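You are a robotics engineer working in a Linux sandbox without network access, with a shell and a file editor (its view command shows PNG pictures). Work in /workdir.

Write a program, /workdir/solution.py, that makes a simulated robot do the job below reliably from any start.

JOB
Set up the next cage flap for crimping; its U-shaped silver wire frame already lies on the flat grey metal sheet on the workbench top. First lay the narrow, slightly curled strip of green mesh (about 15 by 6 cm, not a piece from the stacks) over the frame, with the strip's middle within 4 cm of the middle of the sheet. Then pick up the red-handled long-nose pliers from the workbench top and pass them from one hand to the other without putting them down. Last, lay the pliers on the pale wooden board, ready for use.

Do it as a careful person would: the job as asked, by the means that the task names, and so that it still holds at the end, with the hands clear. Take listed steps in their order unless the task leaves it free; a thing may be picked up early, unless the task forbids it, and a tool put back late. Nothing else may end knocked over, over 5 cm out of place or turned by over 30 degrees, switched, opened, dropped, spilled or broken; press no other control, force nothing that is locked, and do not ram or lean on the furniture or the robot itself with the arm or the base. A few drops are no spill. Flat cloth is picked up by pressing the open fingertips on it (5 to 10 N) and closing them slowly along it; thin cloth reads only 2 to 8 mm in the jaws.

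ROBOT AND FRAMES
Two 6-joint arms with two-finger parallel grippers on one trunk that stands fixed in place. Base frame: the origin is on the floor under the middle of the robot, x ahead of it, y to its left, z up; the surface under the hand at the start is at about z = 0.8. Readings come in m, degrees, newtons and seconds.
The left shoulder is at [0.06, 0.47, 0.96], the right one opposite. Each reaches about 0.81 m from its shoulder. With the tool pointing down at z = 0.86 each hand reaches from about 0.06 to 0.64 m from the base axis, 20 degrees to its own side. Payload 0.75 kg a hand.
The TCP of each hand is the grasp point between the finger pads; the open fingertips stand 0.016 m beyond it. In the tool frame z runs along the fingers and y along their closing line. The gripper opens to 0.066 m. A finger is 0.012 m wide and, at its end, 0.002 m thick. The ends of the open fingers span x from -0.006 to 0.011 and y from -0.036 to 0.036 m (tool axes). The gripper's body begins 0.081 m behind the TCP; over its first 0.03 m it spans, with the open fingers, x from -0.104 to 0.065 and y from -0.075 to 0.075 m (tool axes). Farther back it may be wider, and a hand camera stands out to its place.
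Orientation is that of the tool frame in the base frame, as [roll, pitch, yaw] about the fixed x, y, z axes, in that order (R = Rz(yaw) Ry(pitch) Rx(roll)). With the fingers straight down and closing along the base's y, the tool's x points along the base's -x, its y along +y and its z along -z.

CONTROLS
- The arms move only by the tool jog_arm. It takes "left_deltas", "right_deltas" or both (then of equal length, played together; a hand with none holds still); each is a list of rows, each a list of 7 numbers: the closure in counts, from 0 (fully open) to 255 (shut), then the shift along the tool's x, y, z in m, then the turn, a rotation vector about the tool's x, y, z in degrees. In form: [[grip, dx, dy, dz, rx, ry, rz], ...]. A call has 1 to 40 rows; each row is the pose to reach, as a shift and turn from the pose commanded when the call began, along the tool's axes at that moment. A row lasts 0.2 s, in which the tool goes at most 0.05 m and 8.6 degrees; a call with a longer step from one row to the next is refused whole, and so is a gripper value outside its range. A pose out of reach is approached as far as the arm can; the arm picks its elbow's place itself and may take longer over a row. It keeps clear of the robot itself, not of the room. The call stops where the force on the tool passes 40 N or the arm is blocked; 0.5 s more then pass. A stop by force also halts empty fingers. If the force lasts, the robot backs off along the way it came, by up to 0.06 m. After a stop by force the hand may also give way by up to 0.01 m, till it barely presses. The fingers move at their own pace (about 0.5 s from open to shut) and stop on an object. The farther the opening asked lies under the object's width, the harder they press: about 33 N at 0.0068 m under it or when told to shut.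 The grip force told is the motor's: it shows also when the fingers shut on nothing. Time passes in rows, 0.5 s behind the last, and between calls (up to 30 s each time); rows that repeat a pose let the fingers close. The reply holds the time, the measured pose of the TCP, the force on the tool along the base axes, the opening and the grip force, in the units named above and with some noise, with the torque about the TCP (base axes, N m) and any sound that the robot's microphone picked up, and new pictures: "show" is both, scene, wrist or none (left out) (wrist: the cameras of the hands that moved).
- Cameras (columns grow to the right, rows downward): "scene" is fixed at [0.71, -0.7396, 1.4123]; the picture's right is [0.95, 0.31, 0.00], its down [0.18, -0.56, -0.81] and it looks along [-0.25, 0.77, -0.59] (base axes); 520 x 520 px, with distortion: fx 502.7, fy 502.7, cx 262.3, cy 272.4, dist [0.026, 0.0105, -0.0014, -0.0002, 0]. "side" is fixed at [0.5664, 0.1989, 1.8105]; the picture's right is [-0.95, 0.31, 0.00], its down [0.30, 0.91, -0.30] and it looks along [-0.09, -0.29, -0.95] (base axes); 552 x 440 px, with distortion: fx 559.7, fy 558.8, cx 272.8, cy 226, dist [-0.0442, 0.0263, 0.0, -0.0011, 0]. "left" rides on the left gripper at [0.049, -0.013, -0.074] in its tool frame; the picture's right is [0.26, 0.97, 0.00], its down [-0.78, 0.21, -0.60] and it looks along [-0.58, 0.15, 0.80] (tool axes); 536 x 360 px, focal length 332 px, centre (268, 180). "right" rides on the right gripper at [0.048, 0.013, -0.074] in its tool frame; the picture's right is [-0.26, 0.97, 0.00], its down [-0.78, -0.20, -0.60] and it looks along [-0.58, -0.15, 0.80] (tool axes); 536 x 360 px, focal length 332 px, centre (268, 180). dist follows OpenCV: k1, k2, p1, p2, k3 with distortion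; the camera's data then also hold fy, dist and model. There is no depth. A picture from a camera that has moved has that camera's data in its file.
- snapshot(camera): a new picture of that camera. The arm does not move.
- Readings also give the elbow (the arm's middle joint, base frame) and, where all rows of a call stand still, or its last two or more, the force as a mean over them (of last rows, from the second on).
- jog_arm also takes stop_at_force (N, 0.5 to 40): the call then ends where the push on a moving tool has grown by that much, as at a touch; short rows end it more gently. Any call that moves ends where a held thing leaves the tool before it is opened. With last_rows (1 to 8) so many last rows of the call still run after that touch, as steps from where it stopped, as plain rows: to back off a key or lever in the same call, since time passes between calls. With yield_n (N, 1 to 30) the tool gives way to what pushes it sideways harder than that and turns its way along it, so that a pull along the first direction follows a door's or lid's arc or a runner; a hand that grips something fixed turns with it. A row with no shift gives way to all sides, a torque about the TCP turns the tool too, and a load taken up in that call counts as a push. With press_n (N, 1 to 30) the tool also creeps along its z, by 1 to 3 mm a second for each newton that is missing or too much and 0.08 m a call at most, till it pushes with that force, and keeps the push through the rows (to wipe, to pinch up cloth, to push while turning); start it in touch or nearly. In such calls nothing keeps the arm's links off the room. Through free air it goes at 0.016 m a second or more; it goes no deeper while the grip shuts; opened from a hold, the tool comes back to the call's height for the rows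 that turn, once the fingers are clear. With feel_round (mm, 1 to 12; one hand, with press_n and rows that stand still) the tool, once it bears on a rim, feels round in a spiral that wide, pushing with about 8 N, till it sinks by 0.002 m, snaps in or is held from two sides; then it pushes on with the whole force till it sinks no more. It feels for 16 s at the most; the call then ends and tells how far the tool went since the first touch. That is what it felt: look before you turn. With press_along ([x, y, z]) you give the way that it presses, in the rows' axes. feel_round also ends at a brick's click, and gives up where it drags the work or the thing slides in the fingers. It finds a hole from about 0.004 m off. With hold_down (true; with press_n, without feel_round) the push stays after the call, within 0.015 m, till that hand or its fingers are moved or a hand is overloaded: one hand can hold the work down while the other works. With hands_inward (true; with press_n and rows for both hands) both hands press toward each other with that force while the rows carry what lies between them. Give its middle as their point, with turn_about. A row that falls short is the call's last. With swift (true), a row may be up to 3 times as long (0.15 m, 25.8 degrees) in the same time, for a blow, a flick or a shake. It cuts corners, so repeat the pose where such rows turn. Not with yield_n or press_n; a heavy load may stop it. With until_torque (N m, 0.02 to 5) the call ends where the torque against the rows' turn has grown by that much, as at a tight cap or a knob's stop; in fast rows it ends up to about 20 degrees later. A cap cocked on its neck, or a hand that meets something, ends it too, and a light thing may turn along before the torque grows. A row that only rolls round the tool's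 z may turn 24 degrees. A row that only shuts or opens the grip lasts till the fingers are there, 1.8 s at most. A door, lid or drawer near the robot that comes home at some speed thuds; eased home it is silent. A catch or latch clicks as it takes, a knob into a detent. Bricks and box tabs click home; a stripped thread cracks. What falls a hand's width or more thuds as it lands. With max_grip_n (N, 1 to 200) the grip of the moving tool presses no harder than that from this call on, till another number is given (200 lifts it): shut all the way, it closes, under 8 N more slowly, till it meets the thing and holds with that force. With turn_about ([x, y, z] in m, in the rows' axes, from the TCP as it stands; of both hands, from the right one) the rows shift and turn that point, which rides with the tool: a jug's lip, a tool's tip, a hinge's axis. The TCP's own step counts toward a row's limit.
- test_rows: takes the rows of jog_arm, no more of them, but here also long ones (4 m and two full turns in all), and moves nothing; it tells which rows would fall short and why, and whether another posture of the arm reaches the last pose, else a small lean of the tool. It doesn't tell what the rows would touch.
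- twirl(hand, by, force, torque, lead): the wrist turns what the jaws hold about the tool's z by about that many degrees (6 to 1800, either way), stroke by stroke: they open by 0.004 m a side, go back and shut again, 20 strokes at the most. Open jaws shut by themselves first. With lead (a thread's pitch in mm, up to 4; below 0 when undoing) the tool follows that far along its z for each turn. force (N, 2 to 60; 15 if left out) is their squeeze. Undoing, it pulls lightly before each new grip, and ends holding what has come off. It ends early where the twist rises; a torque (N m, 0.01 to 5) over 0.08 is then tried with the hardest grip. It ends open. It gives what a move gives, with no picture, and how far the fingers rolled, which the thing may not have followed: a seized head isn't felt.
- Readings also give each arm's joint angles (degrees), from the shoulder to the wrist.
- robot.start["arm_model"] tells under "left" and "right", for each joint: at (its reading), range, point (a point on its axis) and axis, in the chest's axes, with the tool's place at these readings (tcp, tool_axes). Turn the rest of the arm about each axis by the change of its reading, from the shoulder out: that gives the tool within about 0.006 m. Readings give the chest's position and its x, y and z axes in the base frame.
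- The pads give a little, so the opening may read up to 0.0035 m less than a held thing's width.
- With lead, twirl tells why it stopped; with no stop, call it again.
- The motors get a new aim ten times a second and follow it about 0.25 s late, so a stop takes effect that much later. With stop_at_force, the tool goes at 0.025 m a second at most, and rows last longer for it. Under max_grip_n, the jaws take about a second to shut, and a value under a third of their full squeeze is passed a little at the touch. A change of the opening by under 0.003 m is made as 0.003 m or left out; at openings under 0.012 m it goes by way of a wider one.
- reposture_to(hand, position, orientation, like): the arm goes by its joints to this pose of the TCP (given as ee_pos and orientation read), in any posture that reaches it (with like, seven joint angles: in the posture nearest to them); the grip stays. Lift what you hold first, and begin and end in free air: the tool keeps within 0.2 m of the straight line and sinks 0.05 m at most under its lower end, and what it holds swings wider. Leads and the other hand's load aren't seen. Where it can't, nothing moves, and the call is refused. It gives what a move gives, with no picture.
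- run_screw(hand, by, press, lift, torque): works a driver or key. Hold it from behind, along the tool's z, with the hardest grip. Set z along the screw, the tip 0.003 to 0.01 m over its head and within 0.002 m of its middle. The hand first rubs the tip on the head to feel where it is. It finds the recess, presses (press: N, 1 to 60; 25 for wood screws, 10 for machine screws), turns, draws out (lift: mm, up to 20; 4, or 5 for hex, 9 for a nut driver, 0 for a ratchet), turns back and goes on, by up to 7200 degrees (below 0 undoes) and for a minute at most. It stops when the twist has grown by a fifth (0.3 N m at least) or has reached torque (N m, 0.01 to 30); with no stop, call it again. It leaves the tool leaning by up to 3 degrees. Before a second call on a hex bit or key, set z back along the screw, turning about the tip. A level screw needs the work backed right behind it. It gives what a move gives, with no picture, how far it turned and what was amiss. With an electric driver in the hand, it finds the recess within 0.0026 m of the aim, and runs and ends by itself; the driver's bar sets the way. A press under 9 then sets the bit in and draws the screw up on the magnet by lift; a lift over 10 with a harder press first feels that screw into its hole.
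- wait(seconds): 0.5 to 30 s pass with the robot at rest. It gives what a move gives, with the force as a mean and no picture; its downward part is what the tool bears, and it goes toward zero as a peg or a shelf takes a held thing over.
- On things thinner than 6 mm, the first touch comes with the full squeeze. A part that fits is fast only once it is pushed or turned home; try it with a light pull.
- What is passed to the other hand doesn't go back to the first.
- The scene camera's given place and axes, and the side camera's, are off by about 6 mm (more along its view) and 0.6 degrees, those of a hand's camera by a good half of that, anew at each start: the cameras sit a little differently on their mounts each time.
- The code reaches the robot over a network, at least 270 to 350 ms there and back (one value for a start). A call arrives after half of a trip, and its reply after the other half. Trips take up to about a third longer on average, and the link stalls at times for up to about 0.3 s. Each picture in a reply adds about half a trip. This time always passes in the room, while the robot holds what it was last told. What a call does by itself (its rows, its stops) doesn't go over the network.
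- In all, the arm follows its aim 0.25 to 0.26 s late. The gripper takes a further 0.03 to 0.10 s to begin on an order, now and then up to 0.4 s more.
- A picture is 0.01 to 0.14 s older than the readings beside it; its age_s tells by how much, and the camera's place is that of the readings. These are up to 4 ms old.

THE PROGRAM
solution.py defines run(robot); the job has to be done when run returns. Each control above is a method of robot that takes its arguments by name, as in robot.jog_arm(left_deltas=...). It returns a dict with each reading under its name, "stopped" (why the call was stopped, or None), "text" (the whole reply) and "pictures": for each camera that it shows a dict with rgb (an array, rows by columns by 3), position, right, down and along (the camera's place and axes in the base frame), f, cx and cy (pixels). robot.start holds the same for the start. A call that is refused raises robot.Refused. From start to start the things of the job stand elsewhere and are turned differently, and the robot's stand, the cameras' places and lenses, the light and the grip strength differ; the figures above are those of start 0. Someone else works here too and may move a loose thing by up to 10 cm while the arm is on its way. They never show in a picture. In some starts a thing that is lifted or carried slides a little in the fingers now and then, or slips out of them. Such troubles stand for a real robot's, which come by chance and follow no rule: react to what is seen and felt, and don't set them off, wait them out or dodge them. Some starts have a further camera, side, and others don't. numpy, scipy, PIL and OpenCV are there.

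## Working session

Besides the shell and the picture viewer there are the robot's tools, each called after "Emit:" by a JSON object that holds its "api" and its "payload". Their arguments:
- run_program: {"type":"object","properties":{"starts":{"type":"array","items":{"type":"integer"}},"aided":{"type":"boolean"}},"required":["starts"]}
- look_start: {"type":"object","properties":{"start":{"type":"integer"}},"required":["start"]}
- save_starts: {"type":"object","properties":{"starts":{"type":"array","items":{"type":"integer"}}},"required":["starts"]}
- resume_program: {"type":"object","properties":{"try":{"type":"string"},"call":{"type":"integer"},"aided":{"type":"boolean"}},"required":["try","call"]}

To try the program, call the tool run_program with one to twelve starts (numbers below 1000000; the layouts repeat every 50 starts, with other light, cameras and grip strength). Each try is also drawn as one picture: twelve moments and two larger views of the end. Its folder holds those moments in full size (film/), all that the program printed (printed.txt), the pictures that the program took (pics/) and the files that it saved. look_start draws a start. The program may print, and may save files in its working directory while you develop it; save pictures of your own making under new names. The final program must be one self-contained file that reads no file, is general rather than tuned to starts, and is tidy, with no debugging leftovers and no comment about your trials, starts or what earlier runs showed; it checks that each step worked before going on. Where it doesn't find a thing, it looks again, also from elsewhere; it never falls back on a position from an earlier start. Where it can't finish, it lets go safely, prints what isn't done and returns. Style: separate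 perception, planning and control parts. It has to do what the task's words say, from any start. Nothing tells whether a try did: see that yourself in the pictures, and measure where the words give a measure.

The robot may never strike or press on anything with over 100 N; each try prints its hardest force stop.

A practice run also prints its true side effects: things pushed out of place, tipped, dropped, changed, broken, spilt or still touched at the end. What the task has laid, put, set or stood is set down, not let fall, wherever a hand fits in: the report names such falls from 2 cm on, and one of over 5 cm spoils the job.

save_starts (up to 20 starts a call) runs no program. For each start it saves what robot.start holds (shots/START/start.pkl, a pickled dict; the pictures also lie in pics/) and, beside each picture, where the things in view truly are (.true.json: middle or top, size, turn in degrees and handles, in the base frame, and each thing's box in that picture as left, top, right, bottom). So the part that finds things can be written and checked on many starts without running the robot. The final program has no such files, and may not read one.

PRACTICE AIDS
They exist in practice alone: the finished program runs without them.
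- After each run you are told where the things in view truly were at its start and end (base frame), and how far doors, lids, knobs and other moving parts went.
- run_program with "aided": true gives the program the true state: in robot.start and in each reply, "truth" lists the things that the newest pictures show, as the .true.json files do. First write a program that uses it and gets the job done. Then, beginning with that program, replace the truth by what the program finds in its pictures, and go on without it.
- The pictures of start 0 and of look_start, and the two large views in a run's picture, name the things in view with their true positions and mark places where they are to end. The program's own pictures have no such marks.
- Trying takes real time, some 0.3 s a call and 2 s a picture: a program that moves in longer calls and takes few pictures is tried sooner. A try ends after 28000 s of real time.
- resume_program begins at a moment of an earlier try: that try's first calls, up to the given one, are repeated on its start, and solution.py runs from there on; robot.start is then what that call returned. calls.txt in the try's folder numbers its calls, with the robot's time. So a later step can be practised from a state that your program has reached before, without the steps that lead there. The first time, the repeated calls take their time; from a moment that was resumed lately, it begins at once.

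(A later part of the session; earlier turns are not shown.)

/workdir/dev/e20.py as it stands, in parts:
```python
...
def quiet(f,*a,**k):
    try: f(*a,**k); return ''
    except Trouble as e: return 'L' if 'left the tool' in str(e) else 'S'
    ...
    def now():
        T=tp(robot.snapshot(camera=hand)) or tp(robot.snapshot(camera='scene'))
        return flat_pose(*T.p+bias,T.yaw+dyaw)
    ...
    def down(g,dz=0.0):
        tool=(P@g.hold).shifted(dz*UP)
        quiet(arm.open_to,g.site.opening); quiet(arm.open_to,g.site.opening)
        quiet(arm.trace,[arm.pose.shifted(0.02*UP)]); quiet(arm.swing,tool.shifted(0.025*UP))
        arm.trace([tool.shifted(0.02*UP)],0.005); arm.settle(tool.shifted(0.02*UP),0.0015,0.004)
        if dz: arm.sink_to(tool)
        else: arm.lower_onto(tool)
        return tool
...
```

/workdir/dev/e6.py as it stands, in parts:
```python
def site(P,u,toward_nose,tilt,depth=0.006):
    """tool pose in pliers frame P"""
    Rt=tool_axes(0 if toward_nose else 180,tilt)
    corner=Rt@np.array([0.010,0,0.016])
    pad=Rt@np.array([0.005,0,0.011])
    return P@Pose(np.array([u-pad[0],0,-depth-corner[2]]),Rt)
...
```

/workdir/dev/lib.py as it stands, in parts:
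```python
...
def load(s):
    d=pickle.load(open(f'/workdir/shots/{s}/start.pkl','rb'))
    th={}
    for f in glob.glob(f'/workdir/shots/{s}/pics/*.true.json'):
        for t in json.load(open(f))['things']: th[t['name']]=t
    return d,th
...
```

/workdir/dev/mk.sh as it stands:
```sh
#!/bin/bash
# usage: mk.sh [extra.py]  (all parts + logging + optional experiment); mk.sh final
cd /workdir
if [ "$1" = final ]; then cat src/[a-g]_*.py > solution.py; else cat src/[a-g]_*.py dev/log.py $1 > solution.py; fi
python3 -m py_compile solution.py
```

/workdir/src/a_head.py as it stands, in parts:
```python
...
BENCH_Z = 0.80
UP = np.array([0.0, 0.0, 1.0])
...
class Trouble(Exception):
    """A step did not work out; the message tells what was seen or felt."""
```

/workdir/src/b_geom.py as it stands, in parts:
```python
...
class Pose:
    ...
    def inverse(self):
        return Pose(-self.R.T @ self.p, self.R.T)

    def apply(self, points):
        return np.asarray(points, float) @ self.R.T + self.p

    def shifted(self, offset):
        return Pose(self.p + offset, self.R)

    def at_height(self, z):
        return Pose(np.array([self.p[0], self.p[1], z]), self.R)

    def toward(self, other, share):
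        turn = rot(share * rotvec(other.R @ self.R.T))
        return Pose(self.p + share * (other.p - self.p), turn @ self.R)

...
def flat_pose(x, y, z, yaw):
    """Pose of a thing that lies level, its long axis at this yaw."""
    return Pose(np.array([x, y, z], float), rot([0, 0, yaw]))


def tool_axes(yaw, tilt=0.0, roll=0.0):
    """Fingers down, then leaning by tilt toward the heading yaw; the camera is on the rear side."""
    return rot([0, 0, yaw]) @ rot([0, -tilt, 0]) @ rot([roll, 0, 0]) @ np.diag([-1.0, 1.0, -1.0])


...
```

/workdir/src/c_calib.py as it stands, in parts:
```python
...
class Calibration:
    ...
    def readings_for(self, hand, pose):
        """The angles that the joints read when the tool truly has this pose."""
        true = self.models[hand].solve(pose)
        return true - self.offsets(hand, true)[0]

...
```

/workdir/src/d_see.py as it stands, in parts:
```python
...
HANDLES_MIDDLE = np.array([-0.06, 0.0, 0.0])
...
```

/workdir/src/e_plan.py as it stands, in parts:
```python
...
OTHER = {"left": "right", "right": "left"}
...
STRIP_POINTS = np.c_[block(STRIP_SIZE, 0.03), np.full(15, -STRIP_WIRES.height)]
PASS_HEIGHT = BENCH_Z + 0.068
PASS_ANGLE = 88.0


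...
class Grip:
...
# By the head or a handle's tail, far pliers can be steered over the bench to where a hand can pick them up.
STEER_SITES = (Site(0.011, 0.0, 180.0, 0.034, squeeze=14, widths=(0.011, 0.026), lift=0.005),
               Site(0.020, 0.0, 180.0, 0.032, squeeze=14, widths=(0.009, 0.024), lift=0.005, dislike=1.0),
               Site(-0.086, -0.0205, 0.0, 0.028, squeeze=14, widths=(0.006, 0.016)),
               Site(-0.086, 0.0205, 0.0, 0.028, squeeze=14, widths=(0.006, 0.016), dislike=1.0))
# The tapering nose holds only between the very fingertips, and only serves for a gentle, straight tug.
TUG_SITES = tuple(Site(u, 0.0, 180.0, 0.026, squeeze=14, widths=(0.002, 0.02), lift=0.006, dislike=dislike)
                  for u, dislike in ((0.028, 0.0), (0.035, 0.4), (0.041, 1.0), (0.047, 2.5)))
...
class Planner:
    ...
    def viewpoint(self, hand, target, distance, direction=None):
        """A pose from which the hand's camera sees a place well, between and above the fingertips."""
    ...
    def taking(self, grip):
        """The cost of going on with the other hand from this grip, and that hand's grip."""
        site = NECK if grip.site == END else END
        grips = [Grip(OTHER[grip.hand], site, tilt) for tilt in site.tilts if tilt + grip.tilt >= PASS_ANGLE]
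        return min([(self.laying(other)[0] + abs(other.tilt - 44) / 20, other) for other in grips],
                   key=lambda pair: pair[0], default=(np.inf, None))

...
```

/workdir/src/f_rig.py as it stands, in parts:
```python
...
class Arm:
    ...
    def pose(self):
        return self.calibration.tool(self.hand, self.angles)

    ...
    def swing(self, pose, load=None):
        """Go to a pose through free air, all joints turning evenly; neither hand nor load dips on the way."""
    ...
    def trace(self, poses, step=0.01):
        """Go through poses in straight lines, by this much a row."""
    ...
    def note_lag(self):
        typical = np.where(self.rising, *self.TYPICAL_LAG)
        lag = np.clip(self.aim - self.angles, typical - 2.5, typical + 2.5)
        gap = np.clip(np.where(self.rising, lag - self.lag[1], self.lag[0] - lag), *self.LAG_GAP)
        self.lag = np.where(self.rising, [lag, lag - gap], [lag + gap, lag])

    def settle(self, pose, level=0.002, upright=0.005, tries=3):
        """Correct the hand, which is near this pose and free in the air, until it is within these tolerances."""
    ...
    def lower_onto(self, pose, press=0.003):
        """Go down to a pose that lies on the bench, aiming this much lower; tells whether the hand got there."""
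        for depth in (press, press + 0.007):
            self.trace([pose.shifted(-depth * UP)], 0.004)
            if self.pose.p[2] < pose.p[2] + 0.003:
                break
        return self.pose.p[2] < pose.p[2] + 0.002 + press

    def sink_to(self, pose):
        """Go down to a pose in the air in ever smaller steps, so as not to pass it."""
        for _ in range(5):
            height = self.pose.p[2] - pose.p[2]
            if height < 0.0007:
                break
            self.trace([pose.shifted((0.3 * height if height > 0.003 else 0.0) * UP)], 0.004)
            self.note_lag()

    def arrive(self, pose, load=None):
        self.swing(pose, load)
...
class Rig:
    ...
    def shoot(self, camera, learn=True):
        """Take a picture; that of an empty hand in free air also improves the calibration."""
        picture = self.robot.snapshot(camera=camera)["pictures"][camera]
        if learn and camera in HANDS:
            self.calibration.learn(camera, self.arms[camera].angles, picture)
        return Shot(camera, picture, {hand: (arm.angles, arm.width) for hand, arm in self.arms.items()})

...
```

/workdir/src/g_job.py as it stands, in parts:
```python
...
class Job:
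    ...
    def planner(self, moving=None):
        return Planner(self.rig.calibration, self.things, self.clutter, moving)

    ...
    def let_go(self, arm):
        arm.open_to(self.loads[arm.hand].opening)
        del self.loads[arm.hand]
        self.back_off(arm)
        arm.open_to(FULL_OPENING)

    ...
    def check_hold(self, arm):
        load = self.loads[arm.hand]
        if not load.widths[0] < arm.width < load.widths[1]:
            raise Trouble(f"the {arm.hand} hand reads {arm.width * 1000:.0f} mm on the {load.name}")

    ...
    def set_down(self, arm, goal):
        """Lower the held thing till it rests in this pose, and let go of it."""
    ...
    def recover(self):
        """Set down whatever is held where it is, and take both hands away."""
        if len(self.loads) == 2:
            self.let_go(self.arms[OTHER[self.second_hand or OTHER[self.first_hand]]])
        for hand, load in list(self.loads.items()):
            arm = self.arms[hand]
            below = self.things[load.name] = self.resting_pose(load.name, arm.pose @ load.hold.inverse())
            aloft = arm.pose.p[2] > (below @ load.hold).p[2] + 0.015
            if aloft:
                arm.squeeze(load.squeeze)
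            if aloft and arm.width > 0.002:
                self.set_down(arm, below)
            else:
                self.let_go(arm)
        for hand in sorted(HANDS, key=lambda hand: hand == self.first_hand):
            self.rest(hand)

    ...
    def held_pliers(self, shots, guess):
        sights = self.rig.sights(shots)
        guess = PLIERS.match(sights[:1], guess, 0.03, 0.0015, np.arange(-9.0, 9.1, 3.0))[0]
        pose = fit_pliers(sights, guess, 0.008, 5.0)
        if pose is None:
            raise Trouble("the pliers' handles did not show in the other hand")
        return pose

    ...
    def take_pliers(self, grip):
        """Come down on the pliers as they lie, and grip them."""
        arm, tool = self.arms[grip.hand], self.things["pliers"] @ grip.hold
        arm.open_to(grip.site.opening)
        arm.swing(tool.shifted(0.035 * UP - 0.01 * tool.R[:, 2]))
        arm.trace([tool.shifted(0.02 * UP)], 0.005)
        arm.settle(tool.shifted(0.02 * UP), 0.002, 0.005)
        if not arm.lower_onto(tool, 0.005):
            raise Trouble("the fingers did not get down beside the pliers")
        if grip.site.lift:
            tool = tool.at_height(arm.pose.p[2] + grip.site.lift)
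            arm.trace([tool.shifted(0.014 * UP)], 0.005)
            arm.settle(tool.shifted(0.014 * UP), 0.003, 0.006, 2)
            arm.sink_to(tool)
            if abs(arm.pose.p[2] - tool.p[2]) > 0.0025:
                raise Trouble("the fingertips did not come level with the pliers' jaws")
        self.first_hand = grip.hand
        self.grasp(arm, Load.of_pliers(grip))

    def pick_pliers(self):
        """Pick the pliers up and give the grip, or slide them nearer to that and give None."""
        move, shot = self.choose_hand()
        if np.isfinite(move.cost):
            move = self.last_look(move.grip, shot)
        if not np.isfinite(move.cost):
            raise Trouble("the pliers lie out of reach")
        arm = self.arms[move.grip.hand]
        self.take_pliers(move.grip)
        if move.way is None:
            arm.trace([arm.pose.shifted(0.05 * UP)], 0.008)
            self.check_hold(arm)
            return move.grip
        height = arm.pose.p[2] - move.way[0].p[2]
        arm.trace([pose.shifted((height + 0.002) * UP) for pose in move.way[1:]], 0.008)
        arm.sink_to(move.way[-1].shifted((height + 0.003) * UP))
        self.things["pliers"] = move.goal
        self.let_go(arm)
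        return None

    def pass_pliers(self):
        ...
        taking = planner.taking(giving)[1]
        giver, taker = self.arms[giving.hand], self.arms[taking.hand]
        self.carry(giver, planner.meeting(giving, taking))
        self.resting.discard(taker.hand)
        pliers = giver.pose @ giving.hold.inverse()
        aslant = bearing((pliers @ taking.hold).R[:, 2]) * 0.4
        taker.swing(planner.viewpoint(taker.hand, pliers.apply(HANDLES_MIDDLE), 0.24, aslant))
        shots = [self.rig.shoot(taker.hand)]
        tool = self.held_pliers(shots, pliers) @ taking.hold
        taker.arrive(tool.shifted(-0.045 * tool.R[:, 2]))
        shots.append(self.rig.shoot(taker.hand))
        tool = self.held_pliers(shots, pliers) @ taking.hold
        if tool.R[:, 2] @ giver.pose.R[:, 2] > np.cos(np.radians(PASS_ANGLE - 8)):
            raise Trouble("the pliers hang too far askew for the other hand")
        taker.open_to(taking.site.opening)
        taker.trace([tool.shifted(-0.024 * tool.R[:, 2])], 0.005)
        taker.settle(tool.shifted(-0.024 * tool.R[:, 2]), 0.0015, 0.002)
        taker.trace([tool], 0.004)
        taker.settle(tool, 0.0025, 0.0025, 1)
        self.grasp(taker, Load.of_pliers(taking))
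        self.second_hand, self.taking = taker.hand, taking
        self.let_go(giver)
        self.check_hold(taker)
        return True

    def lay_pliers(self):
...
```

```bash
cd /workdir; cp -r src src_v5; python3 - <<'EOF'
import re
def sub(f,a,b):
    s=open(f).read(); assert s.count(a)==1,(f,a,s.count(a)); open(f,'w').write(s.replace(a,b))
P,J='src/e_plan.py','src/g_job.py'
sub(P,"PASS_HEIGHT = BENCH_Z + 0.068\nPASS_ANGLE = 88.0\n","PASS_HEIGHT = BENCH_Z + 0.056\nPASS_ANGLE = 88.0\nPASS_DEPTH = 0.007\n")
sub(P,"widths=(0.011, 0.026), lift=0.005)","widths=(0.011, 0.026), lift=0.0035)")
sub(P,"widths=(0.009, 0.024), lift=0.005,","widths=(0.009, 0.024), lift=0.0035,")
sub(P,"widths=(0.002, 0.02), lift=0.006,","widths=(0.002, 0.02), lift=0.004,")
sub(J,'''        arm.swing(tool.shifted(0.035 * UP - 0.01 * tool.R[:, 2]))
        arm.trace([tool.shifted(0.02 * UP)], 0.005)
        arm.settle(tool.shifted(0.02 * UP), 0.002, 0.005)
        if not arm.lower_onto(tool, 0.005):
            raise Trouble("the fingers did not get down beside the pliers")
        if grip.site.lift:
            tool = tool.at_height(arm.pose.p[2] + grip.site.lift)
            arm.trace([tool.shifted(0.014 * UP)], 0.005)
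            arm.settle(tool.shifted(0.014 * UP), 0.003, 0.006, 2)
            arm.sink_to(tool)
            if abs(arm.pose.p[2] - tool.p[2]) > 0.0025:
                raise Trouble("the fingertips did not come level with the pliers' jaws")
        self.first_hand = grip.hand
''','''        arm.swing(tool.shifted(0.035 * UP - 0.01 * tool.R[:, 2]))
        for _ in range(3):
            arm.trace([tool.shifted(0.02 * UP)], 0.005)
            arm.settle(tool.shifted(0.02 * UP), 0.002, 0.005)
            if arm.sink_to(tool.shifted(grip.site.lift * UP)) if grip.site.lift else arm.lower_onto(tool, 0.005):
                break
        else:
            raise Trouble("the fingers did not get down beside the pliers")
        self.first_hand = grip.hand
''')
sub(J,'''        height = arm.pose.p[2] - move.way[0].p[2]
        arm.trace([pose.shifted((height + 0.002) * UP) for pose in move.way[1:]], 0.008)
        arm.sink_to(move.way[-1].shifted((height + 0.003) * UP))
''','''        way = [pose.shifted((move.grip.site.lift + 0.01) * UP) for pose in move.way]
        arm.trace(way[:1], 0.004)
        arm.settle(way[0], 0.004, 0.004, 2)
        arm.trace(way[1:], 0.008)
        arm.sink_to(way[-1].shifted(-0.007 * UP))
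''')
sub(J,'''        tool = self.held_pliers(shots, pliers) @ taking.hold
        if tool.R''','''        tool = (self.held_pliers(shots, pliers) @ taking.hold).shifted(-PASS_DEPTH * UP)
        if tool.R''')
sub(J,'''        self.second_hand, self.taking = taker.hand, taking
        self.let_go(giver)
        self.check_hold(taker)
        return True
''','''        self.taking = taking
        self.let_go(giver)
        self.check_hold(taker)
        self.second_hand = taker.hand
        self.rig.shoot(giver.hand)
        giver.swing(planner.viewpoint(giver.hand, pliers.apply(HANDLES_MIDDLE), 0.24, -aslant))
        self.rig.shoot(giver.hand)
        return True
''')
sub(J,'''            self.let_go(self.arms[OTHER[self.second_hand or OTHER[self.first_hand]]])
''','''            giver = self.arms[self.first_hand]
            self.let_go(giver if giver.closure < 255 else self.arms[OTHER[giver.hand]])
''')
sub(J,'''            if aloft and arm.width > 0.002:
                self.set_down(arm, below)
''','''            if aloft and arm.width > 0.002:
                if load.name == "pliers" and hand != self.first_hand:
                    self.second_hand = hand
                self.set_down(arm, below)
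''')
R='src/f_rig.py'
sub(R,'''        """Go down to a pose in the air in ever smaller steps, so as not to pass it."""''','''        """Go down to a pose in the air in ever smaller steps, so as not to pass it; tells whether that worked."""''')
sub(R,'''0.003 else 0.0) * UP)], 0.004)
            self.note_lag()
''','''0.003 else 0.0) * UP)], 0.004)
            self.note_lag()
        return abs(self.pose.p[2] - pose.p[2]) < 0.0012
''')
EOF
dev/mk.sh
```

```text
(no output)
```

Emit:
{"api": "run_program", "payload": {"starts": [11,17,22,36]}}

```text
start 11: the program ran to its end; ended at 379 s after 166 calls; force stops 1, the hardest at 40 N; side effects: none; picture: runs/040_start11/film.png
truly, at the start (base frame, m): curled fifteen by six centimetre mesh panel middle [0.392, 0.009, 0.807], turned 122.0 degrees; zinc sheet middle [0.41, -0.18, 0.801], turned -90.0 degrees; long-nose pliers middle [0.721, 0.0, 0.807], turned 129.0 degrees; cage base board middle [0.352, 0.238, 0.807], turned 82.0 degrees; wire frame middle [0.451, -0.159, 0.803], turned -90.0 degrees; bottle cap middle [0.589, -0.381, 0.995], turned -70.0 degrees; finished mesh flap middle [0.598, 0.344, 0.822], turned 138.0 degrees; finished mesh flap middle [0.597, 0.352, 0.829], turned 138.0 degrees; finished mesh flap middle [0.601, 0.346, 0.825], turned 137.0 degrees; finished mesh flap middle [0.602, 0.354, 0.836], turned 139.0 degrees; finished mesh flap middle [0.594, 0.343, 0.812], turned 136.0 degrees; finished mesh flap middle [0.597, 0.356, 0.832], turned 134.0 degrees; finished mesh flap middle [0.59, 0.349, 0.815], turned 135.0 degrees; finished mesh flap middle [0.592, 0.345, 0.808], turned 137.0 degrees; finished mesh flap middle [0.591, 0.361, 0.819], turned 131.0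 degrees; finished mesh flap middle [0.591, 0.348, 0.802], turned 131.0 degrees
truly, at the end (base frame, m): curled fifteen by six centimetre mesh panel middle [0.403, -0.169, 0.81], turned -180.0 degrees; zinc sheet middle [0.41, -0.18, 0.801], turned -90.0 degrees; long-nose pliers middle [0.753, 0.003, 0.807], turned 147.0 degrees; cage base board middle [0.352, 0.238, 0.807], turned 82.0 degrees; bottle cap middle [0.589, -0.381, 0.995], turned -70.0 degrees; wire frame middle [0.451, -0.159, 0.803], turned -90.0 degrees; water bottle middle [0.589, -0.381, 0.899], turned -70.0 degrees
truly, parts that move: long-nose pliers handle turns from 0 (shut) to 30 (open) degrees: 0 at the start, 0 to 0 on the way, 0 at the end; row of wire ends turns from 0 (shut) to 100 (open) degrees: -0 at the start, -0 to -0 on the way, -0 at the end; row of wire tips turns from 0 (shut) to 120 (open) degrees: -0 at the start, -0 to -0 on the way, -0 at the end; row of wire tips turns from 0 (shut) to 120 (open) degrees: -0 at the start, -0 to -0 on the way, -0 at the end; row of wire ends turns from 0 (shut) to 100 (open) degrees: -0 at the start, -0 to -0 on the way, -0 at the end; row of wire tips turns from 0 (shut) to 120 (open) degrees: -0 at the start, -0 to -0 on the way, -0 at the end; row of wire tips turns from 0 (shut) to 120 (open) degrees: -0 at the start, -0 to -0 on the way, -0 at the end; row of wire tips turns from 0 (shut) to 120 (open) degrees: -0 at the start, -0 to -0 on the way, -0 at the end
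Trying again: the left hand was stopped: stopped in row 3 (left hand): the held thing left the tool; the commanded pose is now the measured one.
Trying again: the fingers did not get down beside the pliers.
Trying again: the left hand was stopped: stopped in row 2 (left hand): the force on the tool passed its limit at 40 N (the readings are from after the stop); the commanded pose is now the measured one.
Trying again: the pliers lie out of reach.
Trying again: the pliers lie out of reach.
Trying again: the pliers lie out of reach.
Trying again: the pliers lie out of reach.
Not done: pass the pliers from hand to hand; lay the pliers on the board. In the end the pliers lie out of reach.

start 17: the program ran to its end; ended at 318 s after 150 calls; force stops 0; side effects: none; picture: runs/040_start17/film.png
truly, at the start (base frame, m): curled fifteen by six centimetre mesh panel middle [0.356, -0.019, 0.807], turned 34.0 degrees; zinc sheet middle [0.46, -0.23, 0.801], turned -90.0 degrees; long-nose pliers middle [0.738, 0.008, 0.807], turned -153.0 degrees; cage base board middle [0.43, 0.15, 0.807], turned 0.0 degrees; wire frame middle [0.501, -0.209, 0.803], turned -90.0 degrees
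truly, at the end (base frame, m): curled fifteen by six centimetre mesh panel middle [0.461, -0.22, 0.81], turned 0.0 degrees; zinc sheet middle [0.46, -0.23, 0.801], turned -90.0 degrees; long-nose pliers middle [0.433, 0.145, 0.822], turned 2.0 degrees; cage base board middle [0.43, 0.149, 0.807], turned 0.0 degrees; wire frame middle [0.501, -0.209, 0.803], turned -90.0 degrees; long-nose pliers handle middle [0.411, 0.168, 0.822], turned to 0.4 degrees (shut 0.0, open 30.0); bottle cap middle [0.639, -0.431, 0.995], turned -70.0 degrees
truly, parts that move: row of wire tips turns from 0 (shut) to 120 (open) degrees: -0 at the start, -0 to -0 on the way, -0 at the end; long-nose pliers handle turns from 0 (shut) to 30 (open) degrees: 0 at the start, 0 to 0.4 on the way, 0.4 at the end; row of wire tips turns from 0 (shut) to 120 (open) degrees: -0 at the start, -0 to -0 on the way, -0 at the end; row of wire tips turns from 0 (shut) to 120 (open) degrees: -0 at the start, -0 to -0 on the way, -0 at the end; row of wire tips turns from 0 (shut) to 120 (open) degrees: -0 at the start, -0 to -0 on the way, -0 at the end; row of wire tips turns from 0 (shut) to 120 (open) degrees: -0 at the start, -0 to -0 on the way, -0 at the end; row of wire tips turns from 0 (shut) to 120 (open) degrees: 0 at the start, 0 to 0 on the way, 0 at the end; row of wire tips turns from 0 (shut) to 120 (open) degrees: -0 at the start, -0 to -0 on the way, -0 at the end
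Trying again: the right hand was stopped: stopped in row 12 (right hand): the held thing left the tool; the commanded pose is now the measured one.
Done: the strip lies over the frame, and the pliers changed hands and lie on the board.

start 22: the program ran to its end; ended at 278 s after 138 calls; force stops 0; side effects: none; picture: runs/040_start22/film.png
truly, at the start (base frame, m): curled fifteen by six centimetre mesh panel middle [0.427, -0.029, 0.807], turned 106.0 degrees; zinc sheet middle [0.46, -0.23, 0.801], turned -90.0 degrees; long-nose pliers middle [0.729, -0.002, 0.807], turned -139.0 degrees; cage base board middle [0.353, 0.202, 0.807], turned -68.0 degrees; wire frame middle [0.501, -0.209, 0.803], turned -90.0 degrees; bottle cap middle [0.639, -0.431, 0.995], turned -70.0 degrees
truly, at the end (base frame, m): curled fifteen by six centimetre mesh panel middle [0.448, -0.219, 0.81], turned 179.0 degrees; zinc sheet middle [0.46, -0.23, 0.801], turned -90.0 degrees; long-nose pliers middle [0.352, 0.199, 0.822], turned -78.0 degrees; cage base board middle [0.353, 0.202, 0.807], turned -68.0 degrees; long-nose pliers handle middle [0.37, 0.224, 0.822], turned to 0.5 degrees (shut 0.0, open 30.0); wire frame middle [0.501, -0.209, 0.803], turned -90.0 degrees; bottle cap middle [0.639, -0.431, 0.995], turned -70.0 degrees
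truly, parts that move: long-nose pliers handle turns from 0 (shut) to 30 (open) degrees: 0 at the start, 0 to 0.6 on the way, 0.5 at the end; row of wire tips turns from 0 (shut) to 120 (open) degrees: -0 at the start, -0 to -0 on the way, -0 at the end
Done: the strip lies over the frame, and the pliers changed hands and lie on the board.

start 36: the program ran to its end; ended at 303 s after 131 calls; force stops 0; side effects: none; picture: runs/040_start36/film.png
truly, at the start (base frame, m): curled fifteen by six centimetre mesh panel middle [0.418, -0.058, 0.807], turned -94.0 degrees; zinc sheet middle [0.46, -0.23, 0.801], turned -90.0 degrees; long-nose pliers middle [0.716, -0.015, 0.807], turned -111.0 degrees; cage base board middle [0.43, 0.15, 0.807], turned 0.0 degrees; wire frame middle [0.501, -0.209, 0.803], turned -90.0 degrees; bottle cap middle [0.639, -0.431, 0.995], turned -70.0 degrees; water bottle middle [0.639, -0.431, 0.899], turned -70.0 degrees
truly, at the end (base frame, m): curled fifteen by six centimetre mesh panel middle [0.449, -0.221, 0.81], turned 180.0 degrees; zinc sheet middle [0.46, -0.23, 0.801], turned -90.0 degrees; long-nose pliers middle [0.725, -0.017, 0.807], turned -94.0 degrees; cage base board middle [0.43, 0.15, 0.807], turned 0.0 degrees; wire frame middle [0.501, -0.209, 0.803], turned -90.0 degrees; bottle cap middle [0.639, -0.431, 0.995], turned -70.0 degrees
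truly, parts that move: long-nose pliers handle turns from 0 (shut) to 30 (open) degrees: 0 at the start, 0 to 0 on the way, 0 at the end; row of wire ends turns from 0 (shut) to 100 (open) degrees: -0 at the start, -0 to -0 on the way, -0 at the end; row of wire tips turns from 0 (shut) to 120 (open) degrees: -0 at the start, -0 to -0 on the way, -0 at the end; row of wire ends turns from 0 (shut) to 100 (open) degrees: 0 at the start, 0 to 0 on the way, 0 at the end; row of wire ends turns from 0 (shut) to 100 (open) degrees: -0 at the start, -0 to -0 on the way, -0 at the end; row of wire tips turns from 0 (shut) to 120 (open) degrees: -0 at the start, -0 to -0 on the way, -0 at the end; row of wire tips turns from 0 (shut) to 120 (open) degrees: -0 at the start, -0 to -0 on the way, -0 at the end; row of wire ends turns from 0 (shut) to 100 (open) degrees: -0 at the start, -0 to -0 on the way, -0 at the end
Trying again: the right hand reads 0 mm on the pliers.
Trying again: the right hand reads 0 mm on the pliers.
Trying again: the pliers lie out of reach.
Trying again: the pliers lie out of reach.
Trying again: the pliers lie out of reach.
Trying again: the pliers lie out of reach.
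Not done: pass the pliers from hand to hand; lay the pliers on the board. In the end the pliers lie out of reach.
```

```bash
cd /workdir; for r in 040_start11 040_start36 040_start17; do echo == $r; awk '/last_look/{f=1} f' runs/$r/notes.txt | grep -v search | head -44 | cut -c1-135; done
```

```text
== 040_start11
57 last_look [l (0.035, 0.0) t50 k10] . -> Move 13.1 [l (0.028, 0.0) t57 k20] (0.638,0.062,0.807 y150 t0) 
59 swing (0.670,0.043,0.858 y150 t57) -> None err [ 0.1  0.1 -0.3] dz 0.1 0.4 F [-21.7, 17.2, 5.8] e35 p18
60 trace [1] 0.005 -> None err [ 1.  -0.6  1. ] dz -1.4 0.0 F [-25.7, 20.2, 4.9] e29 p19
61 trace [1] 0.004 -> None err [-1.7 -1.   0.1] dz 1.4 0.8 F [-14.0, 11.1, 4.8] e28 p18
62 trace [1] 0.004 -> None err [-2.9  0.4 -0.4] dz 2.6 0.5 F [-3.9, 2.9, 5.1] e28 p17
63 trace [1] 0.004 -> None err [-1.7  0.8 -0.3] dz 1.6 0.4 F [5.4, -3.4, 3.5] e29 p17
64 trace [1] 0.004 -> None err [3.1 0.3 0.6] dz -2.9 0.6 F [-13.1, 10.6, 5.0] e29 p18
65 trace [1] 0.005 -> None err [14.9  0.7  6.2] dz -15.8 1.4 F [13.8, -12.0, -9.9] e29 p19
66 trace [1] 0.005 -> None err [2.  1.4 0.1] dz -1.8 0.7 F [16.9, -12.2, -8.5] e29 p19
67 trace [1] 0.004 -> None err [-4.4 -1.  -2. ] dz 4.8 0.8 F [-10.6, 11.2, 6.3] e29 p17
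68 trace [1] 0.004 -> None err [ 3.1 -2.1  1.2] dz -3.2 0.7 F [-25.2, 20.6, 5.8] e28 p18
69 squeeze 14 -> None w8.4
   ! 70 jog_arm ['stopped in row 3 (left hand): the held thing left the tool; the commanded pose is now the measured one']
70 trace [1] 0.004 RAISED the left hand was stopped: stopped in row 3 (left hand): the held thing left the tool; the commanded pose is 
72 squeeze 14 -> None w0.0
74 trace [2] 0.008 -> None err [6.4 0.3 3.4] dz -7.2 0.7 F [22.6, -17.9, -5.4] e47 p16
76 trace [2] 0.008 -> None err [4.3 0.3 3.4] dz -5.4 0.4 F [19.0, -14.0, -5.2] e58 p18
77 swing (0.220,0.380,1.080 y180 t10) -> None err [ 3.5  0.7 -4.4] dz 4.9 1.6 F [8.8, -6.3, 6.5] e101 p104
78 swing (0.570,0.065,0.894 y144 t40) -> None err [7.9 0.5 5.4] dz -9.2 1.2 F [-17.1, 13.1, 1.1] e58 p31
79 measure_pliers [1] -> (0.715,0.017,0.807 y148 t0) 
79 choose_hand -> <Move 12.9 [l (0.035, 0.0) t57 k0] (0.647,0.059,0.807 y148 t0) .> 
79 measure_pliers [1] -> (0.714,0.017,0.807 y148 t0) 
80 swing (0.571,0.076,0.901 y148 t40) -> None err [10.2 -0.6  9.9] dz -14.2 1.4 F [12.7, -9.4, -6.4] e59 p32
81 measure_pliers [2] -> (0.715,0.017,0.807 y148 t0) 
81 last_look [l (0.035, 0.0) t57 k0] . -> Move 12.8 [l (0.035, 0.0) t57 k0] (0.647,0.060,0.807 y148 t0) 
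83 swing (0.672,0.044,0.858 y148 t57) -> None err [3.2 0.1 0.3] dz -2.9 0.5 F [-23.1, 16.1, 4.7] e35 p17
84 trace [1] 0.005 -> None err [0.1 0.  1.7] dz -1.1 0.7 F [-23.1, 16.5, 4.3] e27 p19
85 trace [1] 0.004 -> None err [-3.4 -0.7 -0.9] dz 3.3 0.5 F [3.7, -5.5, 4.2] e28 p17
86 trace [1] 0.004 -> None err [ 1.2 -0.1  0.1] dz -1.1 0.2 F [-4.3, 2.2, 3.8] e28 p17
87 trace [1] 0.004 -> None err [ 3.1  0.5 -0. ] dz -2.6 0.4 F [-27.1, 19.3, 6.0] e29 p17
88 trace [1] 0.005 -> None err [ 2.9 -0.1  1.5] dz -3.2 0.5 F [-2.3, 1.0, -8.1] e28 p19
89 trace [1] 0.004 -> None err [0.8 0.3 0.9] dz -1.2 0.2 F [-26.9, 18.7, 6.4] e27 p18
90 trace [1] 0.004 -> None err [-1.8 -0.1 -0.3] dz 1.6 0.5 F [7.1, -5.2, 3.5] e28 p17
91 trace [1] 0.004 -> None err [4.  1.9 0.8] dz -3.7 0.5 F [-5.1, 3.9, 3.9] e28 p17
92 trace [1] 0.005 -> None err [-0.6  1.5  0.4] dz 0.2 0.3 F [-2.9, 1.5, -8.3] e27 p19
93 trace [1] 0.004 -> None err [-1.1 -0.5 -0.5] dz 1.2 0.6 F [5.2, -3.8, 5.3] e28 p17
94 trace [1] 0.004 -> None err [4.4 0.4 0.6] dz -4.0 0.8 F [-22.9, 19.7, 6.0] e28 p17
95 trace [2] 0.008 -> None err [-6.5  0.8 -2.9] dz 7.1 0.8 F [25.0, -17.4, -5.5] e47 p14
96 swing (0.220,0.380,1.080 y180 t10) -> None err [ 4.3  2.4 -8.1] dz 8.7 3.4 F [9.0, -5.0, 5.6] e101 p104
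98 swing (0.592,0.077,0.894 y145 t40) -> None err [7.7 2.8 6.3] dz -9.8 1.2 F [-16.0, 11.7, 2.1] e54 p33
99 measure_pliers [1] -> (0.712,0.018,0.807 y148 t0) 
99 choose_hand -> <Move 12.6 [l (0.035, 0.0) t57 k0] (0.644,0.061,0.807 y148 t0) .> 
99 measure_pliers [1] -> (0.712,0.018,0.807 y148 t0) 
100 swing (0.568,0.077,0.901 y148 t40) -> None err [ 8.4 -0.3  9.3] dz -12.5 0.9 F [20.4, -15.3, -3.5] e60 p31
== 040_start36
61 last_look [r (0.041, 0.0) t57 k-20] . -> Move 13.5 [r (0.041, 0.0) t57 k-20] (0.677,-0.110,0.807 y-131 t0) 
63 swing (0.693,-0.091,0.858 y-131 t57) -> None err [ 3.5  0.7 -0.2] dz -2.8 0.8 F [-24.1, -9.5, 6.7] e34 p28
64 trace [1] 0.005 -> None err [-1.2  0.7  0.6] dz 0.7 0.2 F [-26.3, -10.5, 7.2] e28 p27
65 trace [1] 0.004 -> None err [-1.7  1.4 -0.2] dz 1.6 0.3 F [-16.2, -6.0, 7.2] e27 p27
66 trace [1] 0.004 -> None err [-1.4  0.7 -0.4] dz 1.4 0.5 F [6.2, 1.9, 3.2] e28 p27
67 trace [1] 0.004 -> None err [0.5 1.  0.2] dz -0.5 0.2 F [2.7, 2.1, 4.1] e28 p26
68 squeeze 14 -> None w0.0
70 trace [2] 0.008 -> None err [-1.9 -1.9 -0.4] dz 1.8 0.2 F [25.6, 10.4, -8.1] e46 p25
72 trace [2] 0.008 -> None err [-3.4  0.  -1.9] dz 3.9 0.3 F [21.4, 7.9, -5.0] e57 p27
73 swing (0.240,-0.330,1.080 y180 t10) -> None err [ 3.  -0.1 -7.9] dz 8.3 2.7 F [10.5, 6.1, 5.5] e95 p101
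74 swing (0.568,-0.079,0.900 y-145 t40) -> None err [ 8.7 -3.9  4.8] dz -9.3 1.5 F [-16.9, -12.7, 1.0] e62 p30
75 measure_pliers [1] -> (0.723,-0.040,0.807 y-108 t0) 
75 choose_hand -> <Move 15.0 [r (0.041, 0.0) t57 k-30] (0.682,-0.105,0.807 y-138 t0) .> 
75 measure_pliers [1] -> (0.724,-0.039,0.807 y-108 t0) 
76 swing (0.582,-0.090,0.943 y-138 t30) -> None err [ 0.3 -2.3  2.1] dz -2.0 0.2 F [-24.1, -15.2, -4.4] e41 p56
77 measure_pliers [2] -> (0.725,-0.040,0.807 y-107 t0) 
77 last_look [r (0.041, 0.0) t57 k-30] . -> Move 16.0 [r (0.047, 0.0) t57 k-30] (0.687,-0.107,0.807 y-137 t0) 
79 swing (0.700,-0.095,0.858 y-137 t57) -> None err [-0.7  1.2 -0.3] dz 0.7 0.2 F [-22.5, -9.7, 6.0] e34 p23
80 trace [1] 0.005 -> None err [0.8 0.7 0.6] dz -1.1 0.1 F [-26.6, -9.1, 6.4] e29 p23
81 trace [1] 0.004 -> None err [-5.7 -0.6 -1.1] dz 5.4 0.7 F [-6.8, -2.4, 6.5] e28 p22
82 trace [1] 0.004 -> None err [ 4.3 -0.3  1.2] dz -4.2 0.4 F [-14.9, -4.3, 6.1] e28 p22
83 trace [1] 0.005 -> None err [18.9  0.7  6.6] dz -19.5 2.1 F [6.8, 4.0, -8.1] e29 p23
84 trace [1] 0.005 -> None err [-4.5 -0.5 -1.8] dz 4.8 0.6 F [15.4, 3.9, -9.1] e28 p23
85 trace [1] 0.004 -> None err [ 0.4  0.7 -0.6] dz -0.0 0.1 F [-23.4, -9.1, 9.2] e29 p22
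86 trace [1] 0.004 -> None err [-2.1  0.5 -0.6] dz 2.2 0.2 F [-10.8, -3.8, 6.6] e28 p22
87 trace [1] 0.004 -> None err [ 0.6 -0.4  0.4] dz -0.7 0.0 F [-22.4, -7.6, 9.0] e28 p22
88 squeeze 14 -> None w0.0
90 trace [2] 0.008 -> None err [-2.9 -0.8 -0.5] dz 2.7 0.1 F [17.5, 6.7, -9.2] e46 p20
92 trace [2] 0.008 -> None err [-5.2 -0.7 -1.6] dz 5.3 0.4 F [21.9, 8.9, -6.7] e56 p23
93 swing (0.240,-0.330,1.080 y180 t10) -> None err [ 2.2 -0.7 -9.4] dz 9.7 2.3 F [10.3, 5.3, 6.1] e95 p101
94 swing (0.573,-0.075,0.900 y-145 t40) -> None err [ 6.7 -0.8  2.6] dz -6.3 1.0 F [-16.5, -13.2, 1.1] e60 p31
95 measure_pliers [1] -> (0.734,-0.043,0.807 y-93 t0) 
96 swing (0.334,0.033,0.969 y-121 t20) -> None err [1.3 1.7 7.8] dz -7.8 0.7 F [0.8, 0.0, -8.7] e53 p65
98 swing (0.240,-0.330,1.080 y180 t10) -> None err [ 2.  -2.1 -8.3] dz 8.6 2.0 F [10.2, 6.3, 6.3] e95 p102
99 swing (0.584,0.093,0.926 y146 t30) -> None err [5.5 2.1 4.3] dz -6.5 0.9 F [-19.7, 14.5, 0.7] e44 p54
100 measure_pliers [1] -> (0.737,-0.047,0.807 y-93 t0) 
100 choose_hand -> <Move inf [l END t38 k0.0] None .> 
101 swing (0.220,0.380,1.080 y180 t10) -> None err [ 1.  -2.3 -4. ] dz 4.1 0.7 F [10.5, -5.5, 4.8] e101 p105
102 swing (0.587,0.090,0.926 y146 t30) -> None err [5.9 4.7 5.9] dz -8.1 1.0 F [-20.0, 14.3, -0.6] e42 p55
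103 measure_pliers [1] -> (0.738,-0.047,0.807 y-93 t0) 
104 swing (0.349,0.190,1.003 y139 t0) -> None err [-1.5  0.8  2.6] dz -2.6 0.3 F [13.0, -12.2, 1.5] e79 p82
106 swing (0.220,0.380,1.080 y180 t10) -> None err [ 1.1  2.1 -3.7] dz 3.9 1.0 F [9.7, -5.8, 5.4] e102 p105
107 swing (0.568,-0.078,0.900 y-145 t40) -> None err [8.  2.3 4.1] dz -8.3 1.0 F [-15.9, -13.0, 2.5] e62 p30
108 measure_pliers [1] -> (0.734,-0.043,0.807 y-94 t0) 
== 040_start17
60 last_look [r (0.041, 0.0) t57 k0] . -> Move 13.2 [r (0.041, 0.0) t57 k0] (0.644,-0.044,0.807 y-152 t0) 
62 swing (0.665,-0.033,0.858 y-152 t57) -> None err [ 1.9 -0.8  0.8] dz -2.0 0.7 F [-19.6, -18.1, 6.2] e33 p18
63 trace [1] 0.005 -> None err [-0.8  1.2 -1. ] dz 1.2 0.5 F [-20.5, -18.3, 7.0] e28 p18
64 trace [1] 0.004 -> None err [-0.3 -0.5  0.5] dz -0.0 0.3 F [-19.4, -18.6, 8.2] e27 p18
65 trace [1] 0.004 -> None err [-0.5 -0.2  0.1] dz 0.4 0.2 F [-21.6, -20.7, 7.2] e27 p18
66 trace [1] 0.004 -> None err [1.3 0.8 0.8] dz -1.6 0.4 F [-10.8, -10.2, 5.6] e27 p17
67 trace [1] 0.005 -> None err [ 3.8 -1.6  1.8] dz -4.2 0.6 F [22.6, 20.7, -12.1] e27 p19
68 trace [1] 0.004 -> None err [-2.  -0.5 -1.6] dz 2.5 0.4 F [-19.5, -19.2, 7.5] e27 p18
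69 trace [1] 0.004 -> None err [-0.8  0.1  0.7] dz 0.3 0.2 F [-17.6, -16.9, 7.0] e26 p18
70 trace [1] 0.004 -> None err [ 0.7 -0.9  0.7] dz -1.0 0.2 F [23.0, 23.2, -11.2] e27 p17
71 squeeze 14 -> None w8.2
72 trace [1] 0.004 -> None err [1.  0.6 0.2] dz -0.9 0.0 F [5.0, 5.3, -9.9] e27 p18
   ! 73 jog_arm ['stopped in row 12 (right hand): the held thing left the tool; the commanded pose is now the measured one']
73 trace [12] 0.008 RAISED the right hand was stopped: stopped in row 12 (right hand): the held thing left the tool; the commanded pose
75 squeeze 14 -> None w0.5
77 trace [2] 0.008 -> None err [ 2.8 -0.9  4.5] dz -5.3 0.6 F [20.9, 16.1, -3.7] e47 p42
79 swing (0.240,-0.330,1.080 y180 t10) -> None err [ 2.  -1.2 -4.9] dz 5.2 1.5 F [9.3, 8.4, 5.2] e96 p99
80 swing (0.586,-0.078,0.897 y-145 t30) -> None err [ 5.2 -0.6  5.6] dz -7.5 0.9 F [-20.3, -14.3, 0.2] e42 p48
81 measure_pliers [1] -> (0.660,-0.037,0.807 y-152 t0) 
81 choose_hand -> <Move 4.6 [r (0.011, 0.0) t50 k0] (0.576,-0.090,0.807 y180 t0) .> 
81 measure_pliers [1] -> (0.659,-0.037,0.807 y-152 t0) 
82 swing (0.534,-0.077,0.940 y-152 t30) -> None err [4.2 1.4 9.1] dz -10.0 0.8 F [19.4, 16.6, -0.5] e54 p48
83 measure_pliers [2] -> (0.661,-0.036,0.807 y-152 t0) 
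83 last_look [r (0.011, 0.0) t50 k0] . -> Move 4.6 [r (0.011, 0.0) t50 k0] (0.576,-0.090,0.807 y180 t0) 
85 swing (0.640,-0.047,0.859 y-152 t50) -> None err [ 4.7 -1.   0.8] dz -4.1 0.9 F [-19.1, -14.8, 4.4] e42 p22
86 trace [1] 0.005 -> None err [-0.3  0.2 -0.5] dz 0.5 0.2 F [-20.1, -16.3, 5.8] e38 p21
87 trace [1] 0.004 -> None err [-0.3 -0.2  0.4] dz -0.0 0.2 F [-21.4, -18.4, 4.6] e38 p20
88 trace [1] 0.004 -> None err [-0.4  0.3  0. ] dz 0.3 0.3 F [-11.2, -8.5, 3.6] e38 p20
89 trace [1] 0.004 -> None err [1.3 0.2 0.4] dz -1.3 0.3 F [-4.4, -2.2, 5.5] e38 p20
90 trace [1] 0.005 -> None err [ 2.3 -0.5  1.1] dz -2.4 0.6 F [15.1, 11.3, -8.6] e38 p22
91 trace [1] 0.004 -> None err [ 2.5 -1.   1. ] dz -2.6 0.6 F [-13.7, -13.7, 6.6] e38 p21
92 trace [1] 0.004 -> None err [-3.3  0.8 -1.2] dz 3.3 0.6 F [-1.5, -0.7, 4.4] e38 p20
93 trace [1] 0.004 -> None err [ 0.3  2.2 -0.5] dz 0.1 0.6 F [-7.8, -7.8, 4.1] e38 p20
94 trace [1] 0.004 -> None err [-0.2 -0.9 -0.1] dz 0.3 0.5 F [-2.9, -2.0, 4.5] e38 p20
95 squeeze 14 -> None w14.9
96 trace [1] 0.004 -> None err [6.7 0.3 2.6] dz -6.8 1.0 F [15.3, 13.1, -10.6] e38 p21
97 trace [1] 0.005 -> None err [-1.3  1.5 -0.4] dz 1.3 0.5 F [5.3, 3.6, -11.0] e38 p21
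98 trace [12] 0.008 -> None err [-8.6  4.  -3.2] dz 8.7 1.6 F [15.3, 16.0, -10.3] e64 p36
99 trace [1] 0.004 -> None err [-3.   2.8 -1.5] dz 3.2 0.9 F [3.3, 4.5, 3.3] e65 p36
100 trace [1] 0.004 -> None err [1.8 0.9 0.4] dz -1.6 0.6 F [-7.2, -7.0, 3.9] e65 p36
101 trace [1] 0.004 -> None err [ 0.7  0.3 -0.1] dz -0.5 0.3 F [-5.3, -4.7, 5.1] e65 p36
103 trace [2] 0.008 -> None err [-10.7   0.5  -4.1] dz 10.8 1.3 F [13.3, 14.5, -7.0] e70 p41
105 swing (0.567,-0.124,0.890 y-147 t20) -> None err [ 1.7 -1.2  0.9] dz -1.4 0.4 F [-22.5, -14.1, -0.9] e47 p57
106 measure_pliers [1] -> (0.574,-0.091,0.807 y-180 t0) 
```

```bash
cd /workdir; grep -l -i -E 'press|drag' dev/e*.py; for f in dev/e1[0-6].py; do echo "-- $f: $(grep -m2 -E 'squeeze|close|grip|press' $f | cut -c1-150 | tr '\n' '|')"; done; cat dev/e20.py; sed -n '60,72p' runs/040_start36/calls.txt | cut -c1-100
```

```text
dev/e1.py
-- dev/e10.py:         print('w',G.squeeze(200)); G.look(False); tp(rig,'gripped')|        print('w',T.squeeze(200)); T.look(False); tp(rig,'both')|
-- dev/e11.py: 
-- dev/e12.py:         grip=Grip('left',Site(u,0,180,0.03,()),tilt,skew)|            job.take_pliers(grip,shot,None)|
-- dev/e13.py: 
-- dev/e14.py: 
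-- dev/e15.py: 
-- dev/e16.py: 
def tp(reply):
    t=[t for t in reply['truth'] if t['name']=='long-nose pliers']
    if not t: return None
    t=t[0]; P=flat_pose(*t['centre'],t['yaw']); return flat_pose(*P.apply([0.024,0.0097,0])[:2],0.807,t['yaw'])
def quiet(f,*a,**k):
    try: f(*a,**k); return ''
    except Trouble as e: return 'L' if 'left the tool' in str(e) else 'S'
def run(robot):
    robot=LOG[0]=Logged(robot)
    try: exp(robot)
    except Exception: print(traceback.format_exc()[-200:])
    finally: robot.save(); open('notes.txt','w').write('\n'.join(NOTES)+'\n')
def exp(robot):
    job=Job(robot); job.survey(); hand='right'
    shot=job.inspect(hand,'pliers'); job.measure_pliers([shot])
    job.last_look(Grip(hand,TUG_SITES[0],50),shot)
    seen=job.things['pliers']; T=tp(robot.snapshot(camera=hand)); bias=seen.p-T.p; dyaw=seen.yaw-T.yaw; home=seen
    def now():
        T=tp(robot.snapshot(camera=hand)) or tp(robot.snapshot(camera='scene'))
        return flat_pose(*T.p+bias,T.yaw+dyaw)
    arm=job.arms[hand]; P=home
    def down(g,dz=0.0):
        tool=(P@g.hold).shifted(dz*UP)
        quiet(arm.open_to,g.site.opening); quiet(arm.open_to,g.site.opening)
        quiet(arm.trace,[arm.pose.shifted(0.02*UP)]); quiet(arm.swing,tool.shifted(0.025*UP))
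        arm.trace([tool.shifted(0.02*UP)],0.005); arm.settle(tool.shifted(0.02*UP),0.0015,0.004)
        if dz: arm.sink_to(tool)
        else: arm.lower_onto(tool)
        return tool
    out=open('table.txt','w')
    home=home@flat_pose(0.025,0,0,0)
    g=Grip(hand,TUG_SITES[1],57); tool=down(g); zs=[]
    for d in (0.004,0.008,0.014):
        arm.trace([tool.shifted(-d*UP)],0.003); zs.append((arm.pose.p-tool.p)[2])
    print('bench',np.array(zs)*1e3,file=out); z0=zs[0]
    for u,force,dz,tilt in TRIALS:
        rel=home.inverse()@P
        if rel.p[0]<-0.06: break
        if abs(rel.p[0]-0.01)>0.025 or abs(rel.p[1])>0.02 or abs(rel.yaw)>12:
            g=Grip(hand,STEER_SITES[0],50); down(g); quiet(arm.squeeze,12)
            quiet(arm.trace,[(home@g.hold).shifted(0.002*UP)],0.008); quiet(arm.open_to,0.034); P=now()
        g=Grip(hand,replace(TUG_SITES[0],u=u),tilt); tool=down(g,dz+z0); e=P.R.T@(arm.pose.p-tool.p)*1e3; e[2]+=dz*1e3
        s1=quiet(arm.squeeze,force); w=arm.width; ff=job.rig.reply[hand+'_finger_force']; Q=now(); d=(P.inverse()@Q)
        o=f'u{u*1e3:.0f} F{force} dz{dz*1e3:.0f} t{tilt} err {e} | {s1} w{w*1e3:.1f} f{ff:.0f} d {d.p[0]*1e3:.0f},{d.p[1]*1e3:.0f},{d.yaw:.0f}'
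        if w>0.002 and d.p[0]>-0.015:
            s2=quiet(arm.trace,[arm.pose.shifted(0.02*P.R[:,0]+0.002*UP)],0.006); R=now(); d=Q.inverse()@R
            o+=f' | {s2} w{arm.width*1e3:.1f} pull {d.p[0]*1e3:.0f},{d.p[1]*1e3:.0f},{d.yaw:.0f}'; Q=R
        P=Q; print(o,file=out,flush=True)
TRIALS=[(u,14,dz*1e-3,57) for dz in (4,5,3,6,4,5,7,2) for u in (0.030,0.037,0.045)]
60 122.2 s jog_arm
61 122.5 s snapshot
62 127.1 s jog_arm
63 129.5 s jog_arm
64 131.4 s jog_arm
65 132.8 s jog_arm
66 134.2 s jog_arm
67 135.3 s jog_arm
68 138.6 s jog_arm
69 140.0 s jog_arm
70 142.8 s jog_arm
71 144.3 s jog_arm
72 147.1 s jog_arm
```

```bash
cd /workdir; python3 - <<'EOF'
s=open('dev/e20.py').read()
head=s[:s.index("    out=open('table.txt','w')")]
open('dev/e21.py','w').write(head+'''    out=open('table.txt','w')
    home=home@flat_pose(0.025,0,0,0)
    for u,op,press,tilt in TRIALS:
        rel=home.inverse()@P
        if rel.p[0]<-0.06: break
        if abs(rel.p[0]-0.0)>0.028 or abs(rel.p[1])>0.02 or abs(rel.yaw)>12:
            g=Grip(hand,STEER_SITES[0],50); down(g,0.0035); quiet(arm.squeeze,12)
            quiet(arm.trace,[(home@flat_pose(-0.015,0,0,0)@g.hold).shifted(0.008*UP)],0.008); quiet(arm.open_to,0.034); P=now()
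        axes=tool_axes(180,tilt)
        tool=P@Pose(np.array([u,0,0.004])-axes@[0.010,0,0.016],axes)
        quiet(arm.trace,[arm.pose.shifted(0.025*UP)]); quiet(arm.open_to,op); quiet(arm.open_to,op); quiet(arm.swing,tool.shifted(0.02*UP))
        arm.trace([tool.shifted(0.012*UP)],0.005); arm.settle(tool.shifted(0.012*UP),0.0012,0.004)
        s1=quiet(arm.trace,[tool.shifted(-press*UP)],0.004); e=P.R.T@(arm.pose.p-tool.p)*1e3
        r=robot.snapshot(camera=hand); t=[t for t in r['truth'] if t['name']=='long-nose pliers']
        Q=now(); d=P.inverse()@Q
        o=f'{len(robot.log)-2} u{u*1e3:.0f} op{op*1e3:.0f} pr{press*1e3:.0f} t{tilt} err {e} tilt {t[0].get("tilt") if t else None} | {s1} w{arm.width*1e3:.1f} Fz{job.rig.reply[hand+"_ft_force"][2]:.0f} d {d.p[0]*1e3:.0f},{d.p[1]*1e3:.0f},{d.yaw:.0f}'
        end=tool.shifted(0.03*P.R[:,0]); a=arm.pose
        path=[tool.toward(end,k/6).shifted(-press*UP) for k in range(1,7)]
        s2=quiet(arm.follow,[job.rig.calibration.readings_for(hand,p) for p in path]); e=P.R.T@(arm.pose.p-end.p)*1e3
        quiet(arm.trace,[arm.pose.shifted(0.025*UP)],0.005)
        R=now(); d=Q.inverse()@R
        o+=f' | {s2} err {e} pull {d.p[0]*1e3:.0f},{d.p[1]*1e3:.0f},{d.yaw:.0f}'
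        P=R; print(o,file=out,flush=True)
TRIALS=[(u,op,pr,57) for pr in (0.012,0.02) for op in (0.0,0.004) for u in (0.025,0.035,0.045)]
''')
EOF
dev/mk.sh dev/e21.py
```

```text
(no output)
```

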